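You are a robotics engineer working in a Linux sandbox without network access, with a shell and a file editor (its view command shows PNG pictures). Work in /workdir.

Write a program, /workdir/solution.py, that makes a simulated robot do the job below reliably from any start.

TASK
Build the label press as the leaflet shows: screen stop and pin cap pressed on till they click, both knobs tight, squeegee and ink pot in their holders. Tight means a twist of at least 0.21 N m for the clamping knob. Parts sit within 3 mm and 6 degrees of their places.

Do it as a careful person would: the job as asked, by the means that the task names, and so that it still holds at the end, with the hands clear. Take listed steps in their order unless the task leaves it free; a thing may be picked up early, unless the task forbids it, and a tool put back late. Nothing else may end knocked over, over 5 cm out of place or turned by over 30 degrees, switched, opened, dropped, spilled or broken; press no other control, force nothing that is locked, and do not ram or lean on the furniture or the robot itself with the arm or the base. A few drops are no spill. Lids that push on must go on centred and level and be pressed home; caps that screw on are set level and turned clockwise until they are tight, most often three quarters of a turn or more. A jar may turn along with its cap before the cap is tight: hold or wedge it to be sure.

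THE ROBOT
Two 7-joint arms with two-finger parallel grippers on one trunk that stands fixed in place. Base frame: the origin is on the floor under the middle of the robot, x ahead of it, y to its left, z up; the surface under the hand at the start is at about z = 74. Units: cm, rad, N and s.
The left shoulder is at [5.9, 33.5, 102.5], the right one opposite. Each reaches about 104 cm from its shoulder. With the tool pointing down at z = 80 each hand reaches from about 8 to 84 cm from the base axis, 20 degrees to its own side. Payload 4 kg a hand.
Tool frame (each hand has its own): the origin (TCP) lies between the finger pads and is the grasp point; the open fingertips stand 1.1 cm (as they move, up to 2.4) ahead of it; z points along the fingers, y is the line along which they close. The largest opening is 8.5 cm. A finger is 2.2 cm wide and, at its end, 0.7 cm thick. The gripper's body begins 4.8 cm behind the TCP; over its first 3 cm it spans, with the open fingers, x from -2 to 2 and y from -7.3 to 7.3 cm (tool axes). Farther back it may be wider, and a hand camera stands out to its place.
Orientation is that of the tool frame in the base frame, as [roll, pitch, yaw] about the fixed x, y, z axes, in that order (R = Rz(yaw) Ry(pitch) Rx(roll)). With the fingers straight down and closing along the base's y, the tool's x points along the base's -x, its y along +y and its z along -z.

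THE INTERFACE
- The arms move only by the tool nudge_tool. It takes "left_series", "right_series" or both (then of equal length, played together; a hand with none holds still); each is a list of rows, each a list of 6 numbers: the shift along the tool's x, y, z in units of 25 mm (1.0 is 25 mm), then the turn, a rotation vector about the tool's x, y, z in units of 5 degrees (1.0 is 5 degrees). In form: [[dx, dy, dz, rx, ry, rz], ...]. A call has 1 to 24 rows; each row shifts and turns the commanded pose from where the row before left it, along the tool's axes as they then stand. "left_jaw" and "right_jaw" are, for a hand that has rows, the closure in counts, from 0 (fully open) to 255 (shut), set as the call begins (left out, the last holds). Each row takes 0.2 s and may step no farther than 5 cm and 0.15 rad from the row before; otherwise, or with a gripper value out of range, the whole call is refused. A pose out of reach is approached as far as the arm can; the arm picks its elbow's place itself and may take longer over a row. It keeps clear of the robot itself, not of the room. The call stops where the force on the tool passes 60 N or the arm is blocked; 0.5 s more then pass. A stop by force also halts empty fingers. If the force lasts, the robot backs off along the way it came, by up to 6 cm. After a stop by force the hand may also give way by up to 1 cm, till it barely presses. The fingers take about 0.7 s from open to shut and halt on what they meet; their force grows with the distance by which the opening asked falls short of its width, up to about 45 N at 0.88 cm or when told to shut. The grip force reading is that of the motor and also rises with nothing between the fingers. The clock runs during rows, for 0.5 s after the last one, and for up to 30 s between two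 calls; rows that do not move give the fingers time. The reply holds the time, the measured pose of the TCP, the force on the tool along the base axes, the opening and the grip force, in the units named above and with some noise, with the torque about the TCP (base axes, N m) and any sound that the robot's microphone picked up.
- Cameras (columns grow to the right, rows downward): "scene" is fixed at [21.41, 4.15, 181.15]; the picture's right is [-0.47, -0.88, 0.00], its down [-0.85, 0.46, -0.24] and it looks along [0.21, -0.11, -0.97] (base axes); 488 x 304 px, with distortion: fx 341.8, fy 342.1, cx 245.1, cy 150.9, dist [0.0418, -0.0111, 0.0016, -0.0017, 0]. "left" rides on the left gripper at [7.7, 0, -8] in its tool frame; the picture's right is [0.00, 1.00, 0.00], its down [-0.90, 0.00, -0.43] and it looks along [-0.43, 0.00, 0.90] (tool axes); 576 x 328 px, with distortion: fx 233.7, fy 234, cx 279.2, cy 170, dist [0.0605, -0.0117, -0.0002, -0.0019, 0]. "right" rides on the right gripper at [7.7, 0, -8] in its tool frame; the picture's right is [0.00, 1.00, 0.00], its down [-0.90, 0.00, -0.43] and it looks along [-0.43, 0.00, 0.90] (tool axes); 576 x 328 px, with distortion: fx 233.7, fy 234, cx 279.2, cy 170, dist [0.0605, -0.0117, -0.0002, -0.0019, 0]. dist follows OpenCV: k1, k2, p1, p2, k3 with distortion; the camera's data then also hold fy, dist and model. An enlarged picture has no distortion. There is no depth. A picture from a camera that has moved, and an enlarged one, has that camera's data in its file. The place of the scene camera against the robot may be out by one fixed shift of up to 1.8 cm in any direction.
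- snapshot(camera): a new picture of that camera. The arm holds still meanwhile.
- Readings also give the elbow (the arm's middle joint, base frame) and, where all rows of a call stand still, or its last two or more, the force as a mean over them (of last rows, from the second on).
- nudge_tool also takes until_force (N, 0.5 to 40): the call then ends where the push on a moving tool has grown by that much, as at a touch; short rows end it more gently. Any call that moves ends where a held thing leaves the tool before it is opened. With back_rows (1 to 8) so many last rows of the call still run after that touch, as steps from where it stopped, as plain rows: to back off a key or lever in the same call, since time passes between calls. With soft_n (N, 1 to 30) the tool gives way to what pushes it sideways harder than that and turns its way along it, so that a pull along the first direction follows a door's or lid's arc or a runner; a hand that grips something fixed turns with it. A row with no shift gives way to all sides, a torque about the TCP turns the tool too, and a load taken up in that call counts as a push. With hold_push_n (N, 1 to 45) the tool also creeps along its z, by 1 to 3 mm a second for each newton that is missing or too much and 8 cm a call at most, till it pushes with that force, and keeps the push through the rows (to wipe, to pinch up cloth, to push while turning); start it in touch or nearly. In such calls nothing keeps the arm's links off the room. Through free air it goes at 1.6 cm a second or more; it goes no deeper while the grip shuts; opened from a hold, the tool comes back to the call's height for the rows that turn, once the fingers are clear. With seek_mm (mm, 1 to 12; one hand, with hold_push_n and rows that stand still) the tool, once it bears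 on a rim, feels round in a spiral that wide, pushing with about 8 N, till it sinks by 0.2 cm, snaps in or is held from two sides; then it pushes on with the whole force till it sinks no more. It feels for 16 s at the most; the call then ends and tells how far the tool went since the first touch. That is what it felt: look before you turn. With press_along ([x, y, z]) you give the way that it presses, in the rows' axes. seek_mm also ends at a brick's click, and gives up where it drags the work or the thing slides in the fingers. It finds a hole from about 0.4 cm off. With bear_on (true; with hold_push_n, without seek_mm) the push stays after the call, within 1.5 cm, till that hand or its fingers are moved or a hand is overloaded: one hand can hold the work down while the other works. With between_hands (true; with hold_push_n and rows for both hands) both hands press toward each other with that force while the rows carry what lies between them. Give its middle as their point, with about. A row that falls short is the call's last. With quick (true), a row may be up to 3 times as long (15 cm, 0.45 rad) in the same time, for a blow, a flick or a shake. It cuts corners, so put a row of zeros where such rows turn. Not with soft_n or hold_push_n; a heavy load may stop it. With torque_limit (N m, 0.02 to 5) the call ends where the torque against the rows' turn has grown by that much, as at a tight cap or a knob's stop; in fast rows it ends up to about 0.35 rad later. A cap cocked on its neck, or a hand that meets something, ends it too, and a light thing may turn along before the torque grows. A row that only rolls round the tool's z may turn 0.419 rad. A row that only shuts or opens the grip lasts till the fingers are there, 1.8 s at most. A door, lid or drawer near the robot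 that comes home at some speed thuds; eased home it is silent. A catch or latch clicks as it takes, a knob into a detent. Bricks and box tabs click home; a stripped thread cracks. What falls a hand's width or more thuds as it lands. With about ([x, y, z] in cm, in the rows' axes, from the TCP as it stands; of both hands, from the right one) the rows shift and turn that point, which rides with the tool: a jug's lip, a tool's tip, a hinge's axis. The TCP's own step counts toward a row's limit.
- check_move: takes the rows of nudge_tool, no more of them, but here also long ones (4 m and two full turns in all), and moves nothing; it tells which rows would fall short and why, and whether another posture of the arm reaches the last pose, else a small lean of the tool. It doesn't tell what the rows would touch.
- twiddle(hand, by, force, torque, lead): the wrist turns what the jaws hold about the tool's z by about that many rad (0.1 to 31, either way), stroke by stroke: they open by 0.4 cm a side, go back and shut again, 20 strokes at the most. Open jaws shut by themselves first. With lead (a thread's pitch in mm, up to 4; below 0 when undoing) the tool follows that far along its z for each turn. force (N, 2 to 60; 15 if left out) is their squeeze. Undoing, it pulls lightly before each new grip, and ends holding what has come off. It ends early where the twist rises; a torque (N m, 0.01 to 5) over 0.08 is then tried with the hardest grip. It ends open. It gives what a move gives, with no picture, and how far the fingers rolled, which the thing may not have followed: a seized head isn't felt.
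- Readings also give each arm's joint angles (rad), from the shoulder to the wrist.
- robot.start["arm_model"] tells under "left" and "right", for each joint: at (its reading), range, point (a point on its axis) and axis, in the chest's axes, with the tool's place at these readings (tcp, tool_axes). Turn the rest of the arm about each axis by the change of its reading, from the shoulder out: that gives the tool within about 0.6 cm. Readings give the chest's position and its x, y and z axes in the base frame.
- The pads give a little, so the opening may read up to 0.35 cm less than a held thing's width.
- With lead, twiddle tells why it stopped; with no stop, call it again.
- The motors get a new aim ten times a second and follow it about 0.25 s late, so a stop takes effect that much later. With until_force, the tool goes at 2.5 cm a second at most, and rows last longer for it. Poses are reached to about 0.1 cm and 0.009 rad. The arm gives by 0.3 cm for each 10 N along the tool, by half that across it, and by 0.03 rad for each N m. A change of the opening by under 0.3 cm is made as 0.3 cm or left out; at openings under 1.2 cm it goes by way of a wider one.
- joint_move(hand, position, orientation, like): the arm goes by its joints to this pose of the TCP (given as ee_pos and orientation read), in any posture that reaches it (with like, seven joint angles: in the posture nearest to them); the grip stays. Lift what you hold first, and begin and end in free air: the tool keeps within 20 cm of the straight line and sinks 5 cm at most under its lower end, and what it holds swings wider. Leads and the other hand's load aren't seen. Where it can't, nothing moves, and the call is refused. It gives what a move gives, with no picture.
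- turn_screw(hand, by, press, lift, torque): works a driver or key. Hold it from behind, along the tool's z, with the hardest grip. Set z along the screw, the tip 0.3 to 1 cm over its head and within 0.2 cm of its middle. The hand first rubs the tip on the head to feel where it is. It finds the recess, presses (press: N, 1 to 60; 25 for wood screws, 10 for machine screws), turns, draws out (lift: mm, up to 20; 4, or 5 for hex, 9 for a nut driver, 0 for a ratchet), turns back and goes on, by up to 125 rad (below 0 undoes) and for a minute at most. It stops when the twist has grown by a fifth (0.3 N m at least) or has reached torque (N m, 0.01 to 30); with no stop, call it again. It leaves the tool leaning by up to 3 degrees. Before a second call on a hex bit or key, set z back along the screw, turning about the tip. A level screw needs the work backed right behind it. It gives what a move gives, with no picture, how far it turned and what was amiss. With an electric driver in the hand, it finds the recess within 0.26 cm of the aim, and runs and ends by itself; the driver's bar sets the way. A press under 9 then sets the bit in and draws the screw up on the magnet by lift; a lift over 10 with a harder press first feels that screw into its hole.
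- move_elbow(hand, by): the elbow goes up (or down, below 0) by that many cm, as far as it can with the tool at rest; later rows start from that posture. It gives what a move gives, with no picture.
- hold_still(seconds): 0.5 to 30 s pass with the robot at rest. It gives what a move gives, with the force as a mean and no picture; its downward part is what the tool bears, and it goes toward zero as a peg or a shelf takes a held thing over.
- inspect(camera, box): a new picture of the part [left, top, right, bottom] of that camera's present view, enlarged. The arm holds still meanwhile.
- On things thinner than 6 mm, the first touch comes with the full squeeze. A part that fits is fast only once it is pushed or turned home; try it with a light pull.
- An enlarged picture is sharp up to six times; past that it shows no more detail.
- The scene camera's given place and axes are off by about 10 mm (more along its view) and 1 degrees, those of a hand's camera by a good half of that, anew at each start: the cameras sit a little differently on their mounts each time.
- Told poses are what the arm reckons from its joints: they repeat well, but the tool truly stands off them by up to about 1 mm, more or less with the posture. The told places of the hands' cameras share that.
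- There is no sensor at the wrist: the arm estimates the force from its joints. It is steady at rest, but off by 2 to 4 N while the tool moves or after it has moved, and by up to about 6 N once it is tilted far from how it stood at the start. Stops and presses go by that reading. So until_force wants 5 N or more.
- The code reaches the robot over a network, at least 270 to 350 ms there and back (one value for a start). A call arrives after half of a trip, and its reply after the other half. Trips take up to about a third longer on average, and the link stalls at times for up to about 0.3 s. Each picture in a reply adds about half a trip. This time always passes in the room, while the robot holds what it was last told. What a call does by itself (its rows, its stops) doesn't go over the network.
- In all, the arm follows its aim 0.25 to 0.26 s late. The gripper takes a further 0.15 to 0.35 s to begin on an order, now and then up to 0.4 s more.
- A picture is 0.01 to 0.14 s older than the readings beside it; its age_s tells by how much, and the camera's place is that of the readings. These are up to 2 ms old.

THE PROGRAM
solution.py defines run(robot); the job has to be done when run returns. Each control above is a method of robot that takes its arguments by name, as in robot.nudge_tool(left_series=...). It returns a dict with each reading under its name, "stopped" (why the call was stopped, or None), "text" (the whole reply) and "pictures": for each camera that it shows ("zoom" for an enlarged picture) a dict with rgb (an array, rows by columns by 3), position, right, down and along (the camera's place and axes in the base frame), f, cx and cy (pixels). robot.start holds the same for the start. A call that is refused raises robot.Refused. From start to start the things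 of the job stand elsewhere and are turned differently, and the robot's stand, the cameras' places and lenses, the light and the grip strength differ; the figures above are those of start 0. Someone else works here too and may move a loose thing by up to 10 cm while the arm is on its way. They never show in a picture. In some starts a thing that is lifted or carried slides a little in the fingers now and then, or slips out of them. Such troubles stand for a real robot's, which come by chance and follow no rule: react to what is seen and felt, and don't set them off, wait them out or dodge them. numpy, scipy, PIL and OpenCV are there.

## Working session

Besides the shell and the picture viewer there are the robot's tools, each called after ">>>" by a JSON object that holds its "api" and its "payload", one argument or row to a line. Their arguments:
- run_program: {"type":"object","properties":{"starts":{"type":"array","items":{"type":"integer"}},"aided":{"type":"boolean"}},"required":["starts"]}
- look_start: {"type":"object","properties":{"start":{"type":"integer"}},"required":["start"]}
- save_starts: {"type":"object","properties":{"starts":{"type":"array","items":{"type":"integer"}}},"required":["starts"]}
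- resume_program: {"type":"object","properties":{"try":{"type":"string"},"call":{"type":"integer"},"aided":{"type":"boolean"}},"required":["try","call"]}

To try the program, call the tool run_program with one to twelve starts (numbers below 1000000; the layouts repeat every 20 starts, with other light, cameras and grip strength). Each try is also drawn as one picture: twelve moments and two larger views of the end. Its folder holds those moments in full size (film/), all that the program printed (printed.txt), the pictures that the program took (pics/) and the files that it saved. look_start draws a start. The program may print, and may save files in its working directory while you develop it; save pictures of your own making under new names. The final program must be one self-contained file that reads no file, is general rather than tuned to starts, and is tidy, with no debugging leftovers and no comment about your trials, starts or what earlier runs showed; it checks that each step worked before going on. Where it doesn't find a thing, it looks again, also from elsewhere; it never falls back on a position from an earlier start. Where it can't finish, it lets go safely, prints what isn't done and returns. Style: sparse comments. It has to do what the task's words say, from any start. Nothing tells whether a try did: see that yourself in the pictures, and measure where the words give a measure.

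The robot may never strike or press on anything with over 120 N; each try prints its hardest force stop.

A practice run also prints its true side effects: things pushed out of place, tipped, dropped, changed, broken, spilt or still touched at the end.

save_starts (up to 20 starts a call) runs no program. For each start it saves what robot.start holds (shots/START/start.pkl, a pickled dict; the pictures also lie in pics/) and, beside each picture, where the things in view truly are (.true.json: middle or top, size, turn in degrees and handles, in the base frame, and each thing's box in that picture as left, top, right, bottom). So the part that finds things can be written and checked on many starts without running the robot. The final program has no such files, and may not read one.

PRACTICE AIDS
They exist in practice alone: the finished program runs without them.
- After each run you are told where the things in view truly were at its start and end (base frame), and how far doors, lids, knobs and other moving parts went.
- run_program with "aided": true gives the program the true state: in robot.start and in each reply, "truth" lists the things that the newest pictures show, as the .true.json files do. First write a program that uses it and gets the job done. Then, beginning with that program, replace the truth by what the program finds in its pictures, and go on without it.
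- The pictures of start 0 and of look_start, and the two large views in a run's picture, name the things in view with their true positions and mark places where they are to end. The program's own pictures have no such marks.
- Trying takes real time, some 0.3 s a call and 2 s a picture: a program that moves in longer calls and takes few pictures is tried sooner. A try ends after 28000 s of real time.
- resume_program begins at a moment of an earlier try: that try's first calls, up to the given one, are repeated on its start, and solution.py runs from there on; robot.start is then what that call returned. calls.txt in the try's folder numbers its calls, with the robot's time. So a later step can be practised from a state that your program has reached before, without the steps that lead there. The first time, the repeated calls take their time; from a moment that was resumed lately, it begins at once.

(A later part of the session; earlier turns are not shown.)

>>> {"api": "run_program", "payload": {
  "starts": [25,30,31]
}}

```text
start 25: the program ran to its end; ended at 183 s after 138 calls; force stops 0; side effects: none; picture: runs/008_start25/film.png
truly, at the start (base frame, cm): press base middle [34.3, -28.9, 77.3], turned -94.0 degrees; platen post middle [24.4, 13.1, 76.0], turned -6.0 degrees; label platen middle [23.7, 3.6, 75.0], turned 139.0 degrees; hinge block middle [55.8, -31.8, 77.7], turned 119.0 degrees; hinge block middle [30.6, -46.7, 77.7], turned -44.0 degrees; press head middle [55.3, -55.2, 75.7], turned 105.0 degrees; hinge pin middle [51.4, -1.6, 76.4], turned 0.0 degrees; printing screen middle [32.9, -73.5, 74.7], turned -149.0 degrees; clamp bar middle [24.9, -10.8, 74.5], turned -3.0 degrees; squeegee middle [38.9,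 8.4, 74.9], turned -120.0 degrees; white ink pot middle [45.4, 22.4, 76.0], turned -56.0 degrees; pin cap middle [46.4, -44.2, 75.0], turned 90.0 degrees; screen stop middle [32.1, -0.9, 74.9], turned 109.0 degrees; clamping knob middle [37.4, -46.3, 75.1], turned -89.0 degrees; clamping knob middle [56.9, -72.2, 75.1], turned -166.0 degrees; leaflet middle [73.6, -35.7, 87.3], turned -82.0 degrees
truly, at the end (base frame, cm): press base middle [34.3, -28.9, 77.3], turned -94.0 degrees; platen post middle [24.4, 13.1, 76.0], turned -6.0 degrees; label platen middle [23.7, 3.6, 75.0], turned 139.0 degrees; hinge block middle [55.8, -31.8, 77.7], turned 119.0 degrees; hinge block middle [30.6, -46.7, 77.7], turned -44.0 degrees; press head middle [55.3, -55.2, 75.7], turned 105.0 degrees; hinge pin middle [51.4, -1.6, 76.4], turned 0.0 degrees; printing screen middle [32.9, -73.5, 74.7], turned -149.0 degrees; clamp bar middle [24.9, -10.8, 74.5], turned -3.0 degrees; squeegee middle [38.9, 8.4, 74.9], turned -120.0 degrees; white ink pot middle [45.4, 22.4, 76.0], turned -56.0 degrees; pin cap middle [46.4, -44.2, 75.0], turned 90.0 degrees; screen stop middle [32.1, -0.9, 74.9], turned 109.0 degrees; clamping knob middle [37.4, -46.3, 75.1], turned -89.0 degrees; clamping knob middle [56.9, -72.2, 75.1], turned -166.0 degrees; leaflet middle [73.6, -35.7, 87.3], turned -82.0 degrees
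{} ['base', 'leaflet', 'cradle', 'stand']
# real 212 s, waiting 196 s; robot 183 s

start 30: the program ran to its end; ended at 176 s after 132 calls; force stops 0; side effects: none; picture: runs/008_start30/film.png
truly, at the start (base frame, cm): press base middle [39.0, -28.1, 77.3], turned -89.0 degrees; platen post middle [49.8, 9.4, 76.0], turned -101.0 degrees; label platen middle [41.1, -4.0, 75.0], turned -117.0 degrees; hinge block middle [59.1, -35.7, 77.7], turned -27.0 degrees; hinge block middle [57.2, -44.9, 77.7], turned 82.0 degrees; press head middle [55.6, -63.2, 75.7], turned 74.0 degrees; hinge pin middle [51.4, -1.6, 76.4], turned 0.0 degrees; printing screen middle [31.9, -67.1, 74.7], turned 16.0 degrees; clamp bar middle [21.5, -16.8, 74.5], turned 98.0 degrees; squeegee middle [39.3, 8.2, 74.9], turned -61.0 degrees; white ink pot middle [21.9, -7.0, 76.0], turned 134.0 degrees; pin cap middle [45.3, -47.7, 75.0], turned 76.0 degrees; screen stop middle [26.3, 7.4, 74.9], turned 144.0 degrees; clamping knob middle [35.5, -48.4, 75.1], turned 62.0 degrees; clamping knob middle [24.8, -49.4, 75.1], turned 57.0 degrees; leaflet middle [74.6, -24.6, 87.3], turned -93.0 degrees
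truly, at the end (base frame, cm): press base middle [39.0, -28.1, 77.3], turned -89.0 degrees; platen post middle [49.8, 9.4, 76.0], turned -101.0 degrees; label platen middle [41.1, -4.0, 75.0], turned -117.0 degrees; hinge block middle [59.1, -35.7, 77.7], turned -27.0 degrees; hinge block middle [57.2, -44.9, 77.7], turned 82.0 degrees; press head middle [55.6, -63.2, 75.7], turned 74.0 degrees; hinge pin middle [51.4, -1.6, 76.4], turned 0.0 degrees; printing screen middle [31.9, -67.1, 74.7], turned 16.0 degrees; clamp bar middle [21.5, -16.8, 74.5], turned 98.0 degrees; squeegee middle [39.3, 8.2, 74.9], turned -61.0 degrees; white ink pot middle [21.9, -7.0, 76.0], turned 134.0 degrees; pin cap middle [45.3, -47.7, 75.0], turned 76.0 degrees; screen stop middle [26.3, 7.4, 74.9], turned 144.0 degrees; clamping knob middle [35.5, -48.4, 75.1], turned 62.0 degrees; clamping knob middle [24.8, -49.4, 75.1], turned 57.0 degrees; leaflet middle [74.6, -24.6, 87.3], turned -93.0 degrees
{} ['base', 'leaflet', 'cradle', 'stand']
# real 215 s, waiting 200 s; robot 175 s

start 31: the program ran to its end; ended at 175 s after 140 calls; force stops 0; side effects: none; picture: runs/008_start31/film.png
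truly, at the start (base frame, cm): press base middle [45.5, -18.7, 77.3], turned -86.0 degrees; platen post middle [35.3, 2.4, 76.0], turned -176.0 degrees; label platen middle [37.1, 25.1, 75.0], turned -91.0 degrees; hinge block middle [48.8, -2.3, 77.7], turned 111.0 degrees; hinge block middle [64.3, -31.4, 77.7], turned -155.0 degrees; press head middle [65.2, -51.9, 75.7], turned 125.0 degrees; hinge pin middle [61.4, 13.4, 76.4], turned 0.0 degrees; printing screen middle [46.3, -46.6, 74.7], turned -90.0 degrees; clamp bar middle [76.1, 7.2, 74.5], turned -34.0 degrees; squeegee middle [58.9, 30.9, 74.9], turned -108.0 degrees; white ink pot middle [37.2, 10.1, 76.0], turned -127.0 degrees; pin cap middle [64.4, -25.4, 75.0], turned 92.0 degrees; screen stop middle [65.7, -9.4, 74.9], turned 153.0 degrees; clamping knob middle [43.4, -35.0, 75.1], turned 90.0 degrees; clamping knob middle [32.5, -50.2, 75.1], turned -111.0 degrees
truly, at the end (base frame, cm): press base middle [45.5, -18.7, 77.3], turned -86.0 degrees; platen post middle [35.3, 2.4, 76.0], turned -176.0 degrees; label platen middle [37.1, 25.1, 75.0], turned -91.0 degrees; hinge block middle [48.8, -2.3, 77.7], turned 111.0 degrees; hinge block middle [64.3, -31.4, 77.7], turned -155.0 degrees; press head middle [65.2, -51.9, 75.7], turned 125.0 degrees; hinge pin middle [61.4, 13.4, 76.4], turned 0.0 degrees; printing screen middle [46.3, -46.6, 74.7], turned -90.0 degrees; clamp bar middle [76.1, 7.2, 74.5], turned -34.0 degrees; squeegee middle [58.9, 30.9, 74.9], turned -108.0 degrees; white ink pot middle [37.2, 10.1, 76.0], turned -127.0 degrees; pin cap middle [64.4, -25.4, 75.0], turned 92.0 degrees; screen stop middle [65.7, -9.4, 74.9], turned 153.0 degrees; clamping knob middle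 [43.4, -35.0, 75.1], turned 90.0 degrees; clamping knob middle [32.5, -50.2, 75.1], turned -111.0 degrees; leaflet middle [81.5, -23.2, 87.3], turned -88.0 degrees
{'screen stop': 2, 'platen post': 2, 'ink pot': 0} ['base', 'leaflet', 'cradle', 'stand']
# real 211 s, waiting 193 s; robot 175 s
```

```bash
cd /workdir; ls; wc -l src/*.py dev/*.py; cat build.sh; cat src/a_geom.py src/b_models.py
```

```text
__pycache__
build.sh
dev
mont.py
pics
runs
shots
solution.py
src
start0
view
   186 src/a_geom.py
   196 src/b_models.py
   202 src/c_fit.py
   225 src/c_hunt.py
   307 src/d_hand.py
   126 src/e_plan.py
   249 src/f_scene.py
    22 dev/data.py
     5 dev/env.py
    22 dev/goto0.py
    35 dev/kin0.py
    64 dev/lib0.py
    28 dev/m_base.py
   104 dev/m_parts.py
    17 dev/ortho.py
    37 dev/prep.py
    56 dev/rec.py
    32 dev/t_ident.py
    50 dev/tools.py
     4 dev/x_scan.py
    36 dev/x_survey.py
  2003 total
#!/bin/bash
# build.sh dev [extra files] | final
cd /workdir
if [ "$1" = final ]; then cat src/*.py | grep -v '#dev$' > solution.py
else shift; cat src/*.py "$@" dev/rec.py > solution.py; fi
python3 -m py_compile solution.py && wc -l solution.py
"""Builds the label press with two arms and their hand cameras. Units: cm, rad, N."""
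import copy
import functools
import itertools
import math

import cv2
import numpy as np
from scipy.spatial import ConvexHull
from scipy.spatial.transform import Rotation

X, Y, Z = np.eye(3)
DOWN = np.diag([-1.0, 1.0, -1.0])
TABLE = 74.0
rad = math.radians


# ---------------------------------------------------------------- geometry

def rot(v):
    return cv2.Rodrigues(np.array(v, float))[0]


def rotvec(R):
    return Rotation.from_matrix(R).as_rotvec()


def unit(v):
    v = np.asarray(v, float)
    return v / np.maximum(np.linalg.norm(v, axis=-1, keepdims=True), 1e-12)


def norm(v):
    return float(np.linalg.norm(v))


def wrap(a):
    return (a + math.pi) % (2 * math.pi) - math.pi


def frame(p=(0, 0, 0), R=None):
    T = np.eye(4)
    T[:3, 3] = p
    if R is not None:
        T[:3, :3] = R
    return T


def spin(v):
    return frame(R=rot(v))


def inv(T):
    return frame(-T[:3, :3].T @ T[:3, 3], T[:3, :3].T)


def apply(T, P):
    return np.asarray(P, float) @ T[:3, :3].T + T[:3, 3]


def shifted(T, d):
    return frame(T[:3, 3] + d, T[:3, :3])


def nudged(T, d):
    """T shifted by d[:3] and turned by d[3:] about its own origin, in the outer axes."""
    return frame(T[:3, 3] + d[:3], rot(d[3:]) @ T[:3, :3])


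def gap(A, B):
    """The six numbers that nudge A onto B."""
    return np.r_[B[:3, 3] - A[:3, 3], rotvec(B[:3, :3] @ A[:3, :3].T)]


def heading(T):
    return math.atan2(T[1, 0], T[0, 0])


def upright(up):
    """A turn that brings this direction to the vertical."""
    axis = np.cross(up, Z)
    return rot((unit(axis) if norm(axis) > 1e-6 else X) * math.atan2(norm(axis), up[2]))


def circle(r, n=32, at=(0, 0), phase=0.0):
    a = phase + np.arange(n) * 2 * math.pi / n
    return np.c_[np.cos(a), np.sin(a)] * r + at


def oblong(w, d, r=0.0, at=(0, 0)):
    pts = []
    for k, (sx, sy) in enumerate(((1, 1), (-1, 1), (-1, -1), (1, -1))):
        for a in np.linspace(0, math.pi / 2, 6 if r else 1) + k * math.pi / 2:
            pts.append((sx * (w / 2 - r) + r * math.cos(a), sy * (d / 2 - r) + r * math.sin(a)))
    return np.array(pts) + at


def hull_planes(P):
    eq = ConvexHull(P).equations
    return eq[np.unique(eq.round(4), axis=0, return_index=True)[1]]


class Shape:
    """Convex solids, and points along the edges that a camera can see on them."""

    def __init__(self, pitch=0.25):
        self.pitch, self.solids, self.rows = pitch, [], []

    def edge(self, a, b, n1, n2, sharp, weight):
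        n = max(1, round(norm(b - a) / self.pitch))
        w = weight * min(1.0, norm(b - a) / self.pitch + 0.2)
        for s in (np.arange(n) + 0.5) / n:
            self.rows.append(np.r_[a + s * (b - a), unit(b - a), n1, n2, sharp, w])

    def prism(self, outline, z0, z1, T=np.eye(4), top=1.0, foot=1.0, side=1.0, solid=True, paint=None, taper=None):
        """The weights say how far each kind of edge is trusted; taper is the outline at the top."""
        upper = outline if taper is None else taper
        lo = apply(T, np.c_[outline, np.full(len(outline), z0)])
        hi = apply(T, np.c_[upper, np.full(len(outline), z1)])
        up = T[:3, 2]
        normals = unit(np.cross(np.roll(lo, -1, 0) - lo, hi - lo))
        for i, n in enumerate(normals):
            j = (i + 1) % len(lo)
            if top:
                self.edge(hi[i], hi[j], n, up, top > 0, abs(top))
            if foot:
                self.edge(lo[i], lo[j], n, -up, foot > 0, abs(foot))
            if side:
                self.edge(lo[i], hi[i], n, normals[i - 1], side > 0 and n @ normals[i - 1] < 0.85, abs(side))
        if solid:
            P = np.r_[lo, hi]
            self.solids.append((hull_planes(P), P, paint))
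        return self

    def rim(self, outline, z, T=np.eye(4), face=1, weight=1.0):
        P = apply(T, np.c_[outline, np.full(len(outline), z)])
        for a, b in zip(P, np.roll(P, -1, 0)):
            self.edge(a, b, face * T[:3, 2], face * T[:3, 2], True, weight)
        return self

    def add(self, other, T):
        for row in other.rows:
            self.rows.append(np.r_[apply(T, row[:3]), (row[3:12].reshape(3, 3) @ T[:3, :3].T).ravel(), row[12:]])
        self.solids += [(hull_planes(apply(T, P)), apply(T, P), paint) for _, P, paint in other.solids]
        return self

    def done(self):
        rows = np.array(self.rows).reshape(-1, 14)
        self.P, self.tangent, self.n1, self.n2 = (rows[:, k:k + 3] for k in (0, 3, 6, 9))
        self.sharp, self.weight = rows[:, 12] > 0, rows[:, 13]
        self.corners = np.vstack([s[1] for s in self.solids])
        self.low, self.high = self.corners.min(0), self.corners.max(0)
        self.mid = (self.low + self.high) / 2
        self.radius = float(np.linalg.norm(self.corners - self.mid, axis=1).max())
        return self

    def distance(self, P, limit):
        """How near the points P come to the shape, up to limit; below 0 if they are in it."""
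        P = P[((P > self.low - limit) & (P < self.high + limit)).all(1)]
        for planes, corners, _ in self.solids if len(P) else ():
            Q = P[((P > corners.min(0) - max(limit, 0)) & (P < corners.max(0) + max(limit, 0))).all(1)]
            if len(Q):
                limit = min(limit, (Q @ planes[:, :3].T + planes[:, 3]).max(1).min())
        return limit

    def facing(self, eye):
        d = unit(eye - self.P)
        a, b = (d * self.n1).sum(1), (d * self.n2).sum(1)
        return np.flatnonzero(np.where(self.sharp, np.maximum(a, b) > 0.08, (a > 0) != (b > 0)))

    def hides(self, P, eye, margin=-0.04):
        """Which of the points P this shape hides from the eye."""
        hidden = np.zeros(len(P), bool)
        ray = eye - P
        length2 = (ray * ray).sum(1)
        for planes, corners, _ in self.solids:
            mid = corners.mean(0)
            t = np.clip(((mid - P) * ray).sum(1) / length2, 0, 1)
            reach = np.linalg.norm(corners - mid, axis=1).max() + max(margin, 0)
            near = np.flatnonzero(~hidden & (np.linalg.norm(P + t[:, None] * ray - mid, axis=1) < reach))
            if len(near):
                a = P[near] @ planes[:, :3].T + planes[:, 3] - margin
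                b = ray[near] @ planes[:, :3].T
                t = -a / np.where(np.abs(b) < 1e-9, 1e-9, b)
                hidden[near] = np.where(b < 0, t, 0).max(1, initial=0) < np.where(b < 0, 1, t).min(1, initial=1)
        return hidden


# ---------------------------------------------------------------- the parts
# Each part's frame has the axes that the base has once the part is fitted: x to the right, y to the back.

ALONG_X = frame(R=np.c_[Y, Z, X])
PLATE = 0.8
HINGE_Y, HINGE_Z = 10.5, 6.6


def base_shape():
    s = Shape(0.3).prism(oblong(22.96, 26.56, 1.2), 0, 0.75, foot=0, side=0, paint="teal")
    sockets = [(oblong(3.82, 3.82, 0.45, (0, -3.2)), oblong(3.08, 3.08, 0, (0, -3.2)), 2.55),
               (oblong(2.46, 6.68, 0.35, (-9.3, -5)), oblong(1.88, 6.12, 0, (-9.3, -5)), 3.75),
               (circle(1.01, 24, (0, -10.7)), circle(0.62, 24, (0, -10.7)), 2.36),
               (circle(2.28, 32, (8.9, -5)), circle(1.99, 32, (8.9, -5)), 1.94)]
    sockets += [(oblong(2.25, 3.84, 0.35, (x, HINGE_Y)), oblong(1.68, 3.28, 0, (x, HINGE_Y)), 2.55) for x in (-5.35, 5.35)]
    for outer, inner, z in sockets:
        s.prism(outer, 0.75, z - 0.12, foot=0.3, top=0, side=0.5, paint="teal")
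        s.rim(outer, z - 0.04, weight=0.5).rim(inner, z - 0.12)
    s.prism(oblong(5.96, 7.38, 0, (0, 8.59)), 0.75, 5.26, foot=0.3, paint="teal")
    s.prism(oblong(5.96, 0.38, 0, (0, 12.09)), 5.26, 6.62, foot=0.3, paint="teal")
    return s.prism(oblong(5.96, 0.28, 0, (0, 5.04)), 5.26, 5.6, foot=0, top=0.5, paint="teal").done()


def stop_shape():
    s = Shape(0.12).prism(circle(0.6, 24), 0.06, 1.6, top=0, foot=-1, side=0.6, paint="steel")
    s.prism(circle(0.95, 24), 1.6, 4.72, side=0.5, paint="steel")
    return s.prism(circle(0.95, 24), 4.72, 5.27, foot=0, top=-1.5, side=4, paint="black").done()


def post_shape():
    return Shape(0.15).prism(oblong(2.96, 2.96), 0, 3.98, foot=0.5, paint="steel").done()


def platen_shape():
    s = Shape(0.2).prism(oblong(5.6, 10.0, 0.8), 1.03, 1.98, paint="white")
    return s.prism(oblong(3.8, 3.8, 0.4), 0, 1.03, top=0, foot=0.5, side=0.5, paint="white").done()


def block_shape():
    arch = circle(1.59, 32, (0, 5.8))[:17]
    s = Shape(0.15).prism(np.r_[[[-1.59, 0], [1.59, 0]], arch], -0.79, 0.79, ALONG_X, paint="orange")
    for face in (1, -1):
        s.rim(circle(0.46, 20, (0, 5.8)), face * 0.79, ALONG_X, face)
    return s.done()


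def head_shape():
    s = Shape(0.2).prism(oblong(8.94, 5.18, 0, (0, -2.59)), 0, 0.8, foot=0.3, paint="metal")
    s.prism(circle(1.3, 32, (0, 1.3)), -4.47, 4.47, ALONG_X, paint="metal")
    for side in (1, -1):
        s.rim(circle(0.4, 24, (0, 1.3)), side * 4.47, ALONG_X, side)
        s.prism(circle(0.26, 12, (3 * side, -3.5)), 0.8, 3.33, foot=0, top=-1, paint="metal")
    return s.done()


def pin_shape():
    s = Shape(0.15).prism(circle(0.35, 24), 0, 13.62, ALONG_X, foot=0, top=-1, paint="metal")
    return s.prism(circle(1.11, 24), -1.9, 0, ALONG_X, paint="red").done()


def cap_shape():
    s = Shape(0.12).prism(circle(1.15, 6), 0.04, 2.16, ALONG_X, paint="red")
    s.rim(circle(0.42, 6), 0.12, ALONG_X, -1)
    return s.rim(circle(1.16, 6), 1.25, ALONG_X, weight=0.0).done()


def screen_shape():
    s = Shape(0.3).prism(oblong(11.96, 16.54, 1.62, (0, -1.7)), 0, 1.4, foot=0.3, solid=False)
    s.rim(oblong(8.8, 13.4, 0, (0, -1.7)), 1.4)
    for w, d, at in ((1.56, 13.4, (5.2, -1.7)), (1.56, 13.4, (-5.2, -1.7)), (10.8, 1.56, (0, 5.8)), (10.8, 1.56, (0, -9.2))):
        s.prism(oblong(w, d, 0, at), 0, 1.38, top=0, foot=0, side=0, paint="metal")
    s.prism(oblong(8.8, 13.4, 0, (0, -1.7)), 0.02, 0.08, top=0, foot=0, side=0, paint="pink")
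    s.prism(oblong(9, 3.43, 0, (0, 8.285)), 0, 0.4, foot=0, side=0, paint="metal")
    for x in (3, -3):
        s.rim(circle(0.375, 20, (x, 8.6)), 0.4, weight=2)
    return s.done()


def bar_shape():
    s = Shape(0.15).prism(oblong(9, 2.2), 0, 1.1, foot=0.7, paint="blue")
    for x in (3, -3):
        s.rim(circle(0.37, 20, (x, 0)), 1.1).rim(circle(0.37, 20, (x, 0)), 0, face=-1)
    return s.done()


def knob_shape():
    lobes = circle(1, 40) * (1.39 + 0.108 * np.cos(np.arange(40) * math.pi / 4))[:, None]
    s = Shape(0.15).prism(lobes, 1.07, 2.15, top=-1, paint="black")
    s.prism(lobes, 2.15, 2.3, taper=0.87 * lobes, foot=0, top=0.5, side=0, paint="black")
    return s.prism(circle(0.68, 20), 0, 1.07, top=0, paint="brass").done()


def pot_shape():
    s = Shape(0.2).prism(circle(1.9), 0, 2.67, top=0, foot=0.5, paint="white")
    return s.prism(circle(1.99), 2.67, 3.96, foot=0.2, paint="white").done()


def squeegee_shape():
    s = Shape(0.15).prism(oblong(5.98, 4.6, 0.3, (0, 4.1)), -0.75, 0.75, ALONG_X, top=-0.5, foot=-0.5, side=-0.5, paint="wood")
    s.prism(oblong(5.4, 4.0, 0, (0, 4.1)), -0.9, 0.9, ALONG_X, top=0, foot=0, side=0, paint="wood")
    return s.prism(oblong(0.6, 6.0), 0, 1.8, paint="green").done()


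def stand_shape():
    s = Shape(0.15).prism(oblong(3.2, 5.6, 0.8), 0, 0.4, foot=0.3, paint="white")
    s.prism(circle(1.04, 24), 0.4, 1.9, top=0, foot=0.3, paint="white")
    return s.rim(circle(1.04, 24), 2.02).rim(circle(0.64, 24), 1.9).done()


def cradle_shape():
    s = Shape(0.2).prism(oblong(11.0, 3.4, 0.8), 0, 0.4, foot=0.3, paint="white")
    for x in (-3.6, 3.6):
        s.prism(oblong(0.8, 1.6, 0, (x, 0)), 0.4, 2.7, top=0, foot=0, side=0.3, paint="white")
    return s.done()


def leaflet_shape():
    board = frame(R=rot(-X * rad(28)))
    s = Shape(0.8).prism(oblong(42, 0.3, 0, (0, 0.15)), 0, 29.7, board, paint="white")
    return s.prism(np.array([[1.5, 0], [19.3, 0], [12, 20]]), -16, 16, ALONG_X, top=0, foot=0, side=0).done()


def turns(axis, n):
    return [spin(axis * 2 * math.pi * k / n) for k in range(n)]


class Kind:
    """A sort of thing: its shape, the side that is up as it comes, the turns that leave it alike, where to grip it."""

    def __init__(self, name, shape, up=Z, alike=(np.eye(4),), pinches=(), count=1):
        self.name, self.shape, self.alike, self.pinches, self.count = name, shape, np.array(alike), pinches, count
        self.paints = {paint for _, _, paint in shape.solids if paint}
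        self.rests = [self.rest(up)]

    def rest(self, up):
        """The pose when it lies on the level z = 0 with its middle over the origin."""
        R = upright(np.array(up, float))
        return frame([*-(R @ self.shape.mid)[:2], -(self.shape.corners @ R[2]).min()], R)

    def period(self, rest):
        up = rest[2, :3]
        return 2 * math.pi / sum(norm(S[:3, :3] @ up - up) < 0.02 for S in self.alike)

    def all_rests(self):
        """Every way that it can lie, the usual one first."""
        hulls = [ConvexHull(P) for _, P, _ in self.shape.solids]
        centre = np.average([h.points.mean(0) for h in hulls], 0, [h.volume for h in hulls])
        planes, ups = hull_planes(self.shape.corners), [self.rests[0][2, :3]]
        depth = -(planes[:, :3] @ centre + planes[:, 3])
        for k in depth.argsort():
            n = planes[k, :3]
            stable = (planes[:, :3] @ (centre + n * depth[k]) + planes[:, 3]).max() < 1e-3
            if stable and (self.alike[:, :3, :3] @ -n @ np.array(ups).T).max() < math.cos(rad(20)):
                ups.append(-n)
        return [self.rest(up) for up in ups]


# A pinch: its middle, the line along which the fingers close, its width, the most and least that the tips pass the middle.
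BASE = Kind("base", base_shape())
STOP = Kind("screen stop", stop_shape(), X, turns(Z, 24), [((0, 0, 4.0), X, 1.9, 0.75, 0.0)])
POST = Kind("platen post", post_shape(), Z, turns(Z, 4), [((0, 0, 3.0), X, 3.0, 0.85, 0.1)])
PLATEN = Kind("platen", platen_shape(), Z, turns(Z, 2), [((0, 0, 1.5), X, 5.6, 0.85, 0.1)])
BLOCK = Kind("hinge block", block_shape(), Z, turns(Z, 2),
             [((0, 0, 5.6), X, 1.6, 0.7, 0.2), ((0, 0, 4.8), Y, 3.2, 0.75, -0.25)], 2)
HEAD = Kind("press head", head_shape(), Z, pinches=[((0, -3.5, 2.4), X, 6.5, 1.2, 0.7)])
PIN = Kind("hinge pin", pin_shape(), unit([-0.056, 0, 1]), turns(X, 24), [((-1.35, 0, 0), Y, 2.2, 1.0, 0.25)])
CAP = Kind("pin cap", cap_shape(), Z, turns(X, 6), [((1.45, 0, 0), Y, 2.3, 0.8, 0.05), ((1.45, 0, 0), Z, 2.0, 0.8, 0.05)])
SCREEN = Kind("screen", screen_shape(), Z,
              pinches=[((0, 5.8, 0.9), Y, 1.6, 0.3, 0.3)] + [((x, -0.5, 0.9), X, 1.6, 0.6, 0.6) for x in (-5.2, 5.2)])
BAR = Kind("clamp bar", bar_shape(), Z, turns(Z, 2), [((0, 0, 0.55), Y, 2.2, 0.3, 0.05), ((0, 0, 0.55), Z, 1.1, 0.8, 0.05)])
KNOB = Kind("knob", knob_shape(), Z, turns(Z, 5), [((0.1, 0, 1.65), X, 2.8, 0.5, 0.0)], 2)
POT = Kind("ink pot", pot_shape(), Z, turns(Z, 24), [((0, 0, 3.0), X, 4.0, 1.2, 0.45)])
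SQUEEGEE = Kind("squeegee", squeegee_shape(), X, turns(Z, 2), [((0, 0, 5.0), Y, 6.0, 0.7, -0.3)])
STAND = Kind("stand", stand_shape(), Z, turns(Z, 2))
CRADLE = Kind("cradle", cradle_shape(), Z, turns(Z, 2))
LEAFLET = Kind("leaflet", leaflet_shape())
PIN_IN_CRADLE = frame([-5.15, 0, 2.4])
FULL_CRADLE = Kind("pin in its cradle", Shape().add(CRADLE.shape, np.eye(4)).add(PIN.shape, PIN_IN_CRADLE).done())
PARTS = STOP, POST, PLATEN, BLOCK, HEAD, PIN, CAP, SCREEN, BAR, KNOB, POT, SQUEEGEE


class Thing:
    def __init__(self, kind, T):
        self.kind, self.name, self.shape, self.T = kind, kind.name, kind.shape, T
        self.fitted, self.cradled, self.quality = False, False, 0.0

    @property
    def mid(self):
        return apply(self.T, self.shape.mid)

    @property
    def corners(self):
        return apply(self.T, self.shape.corners)
```

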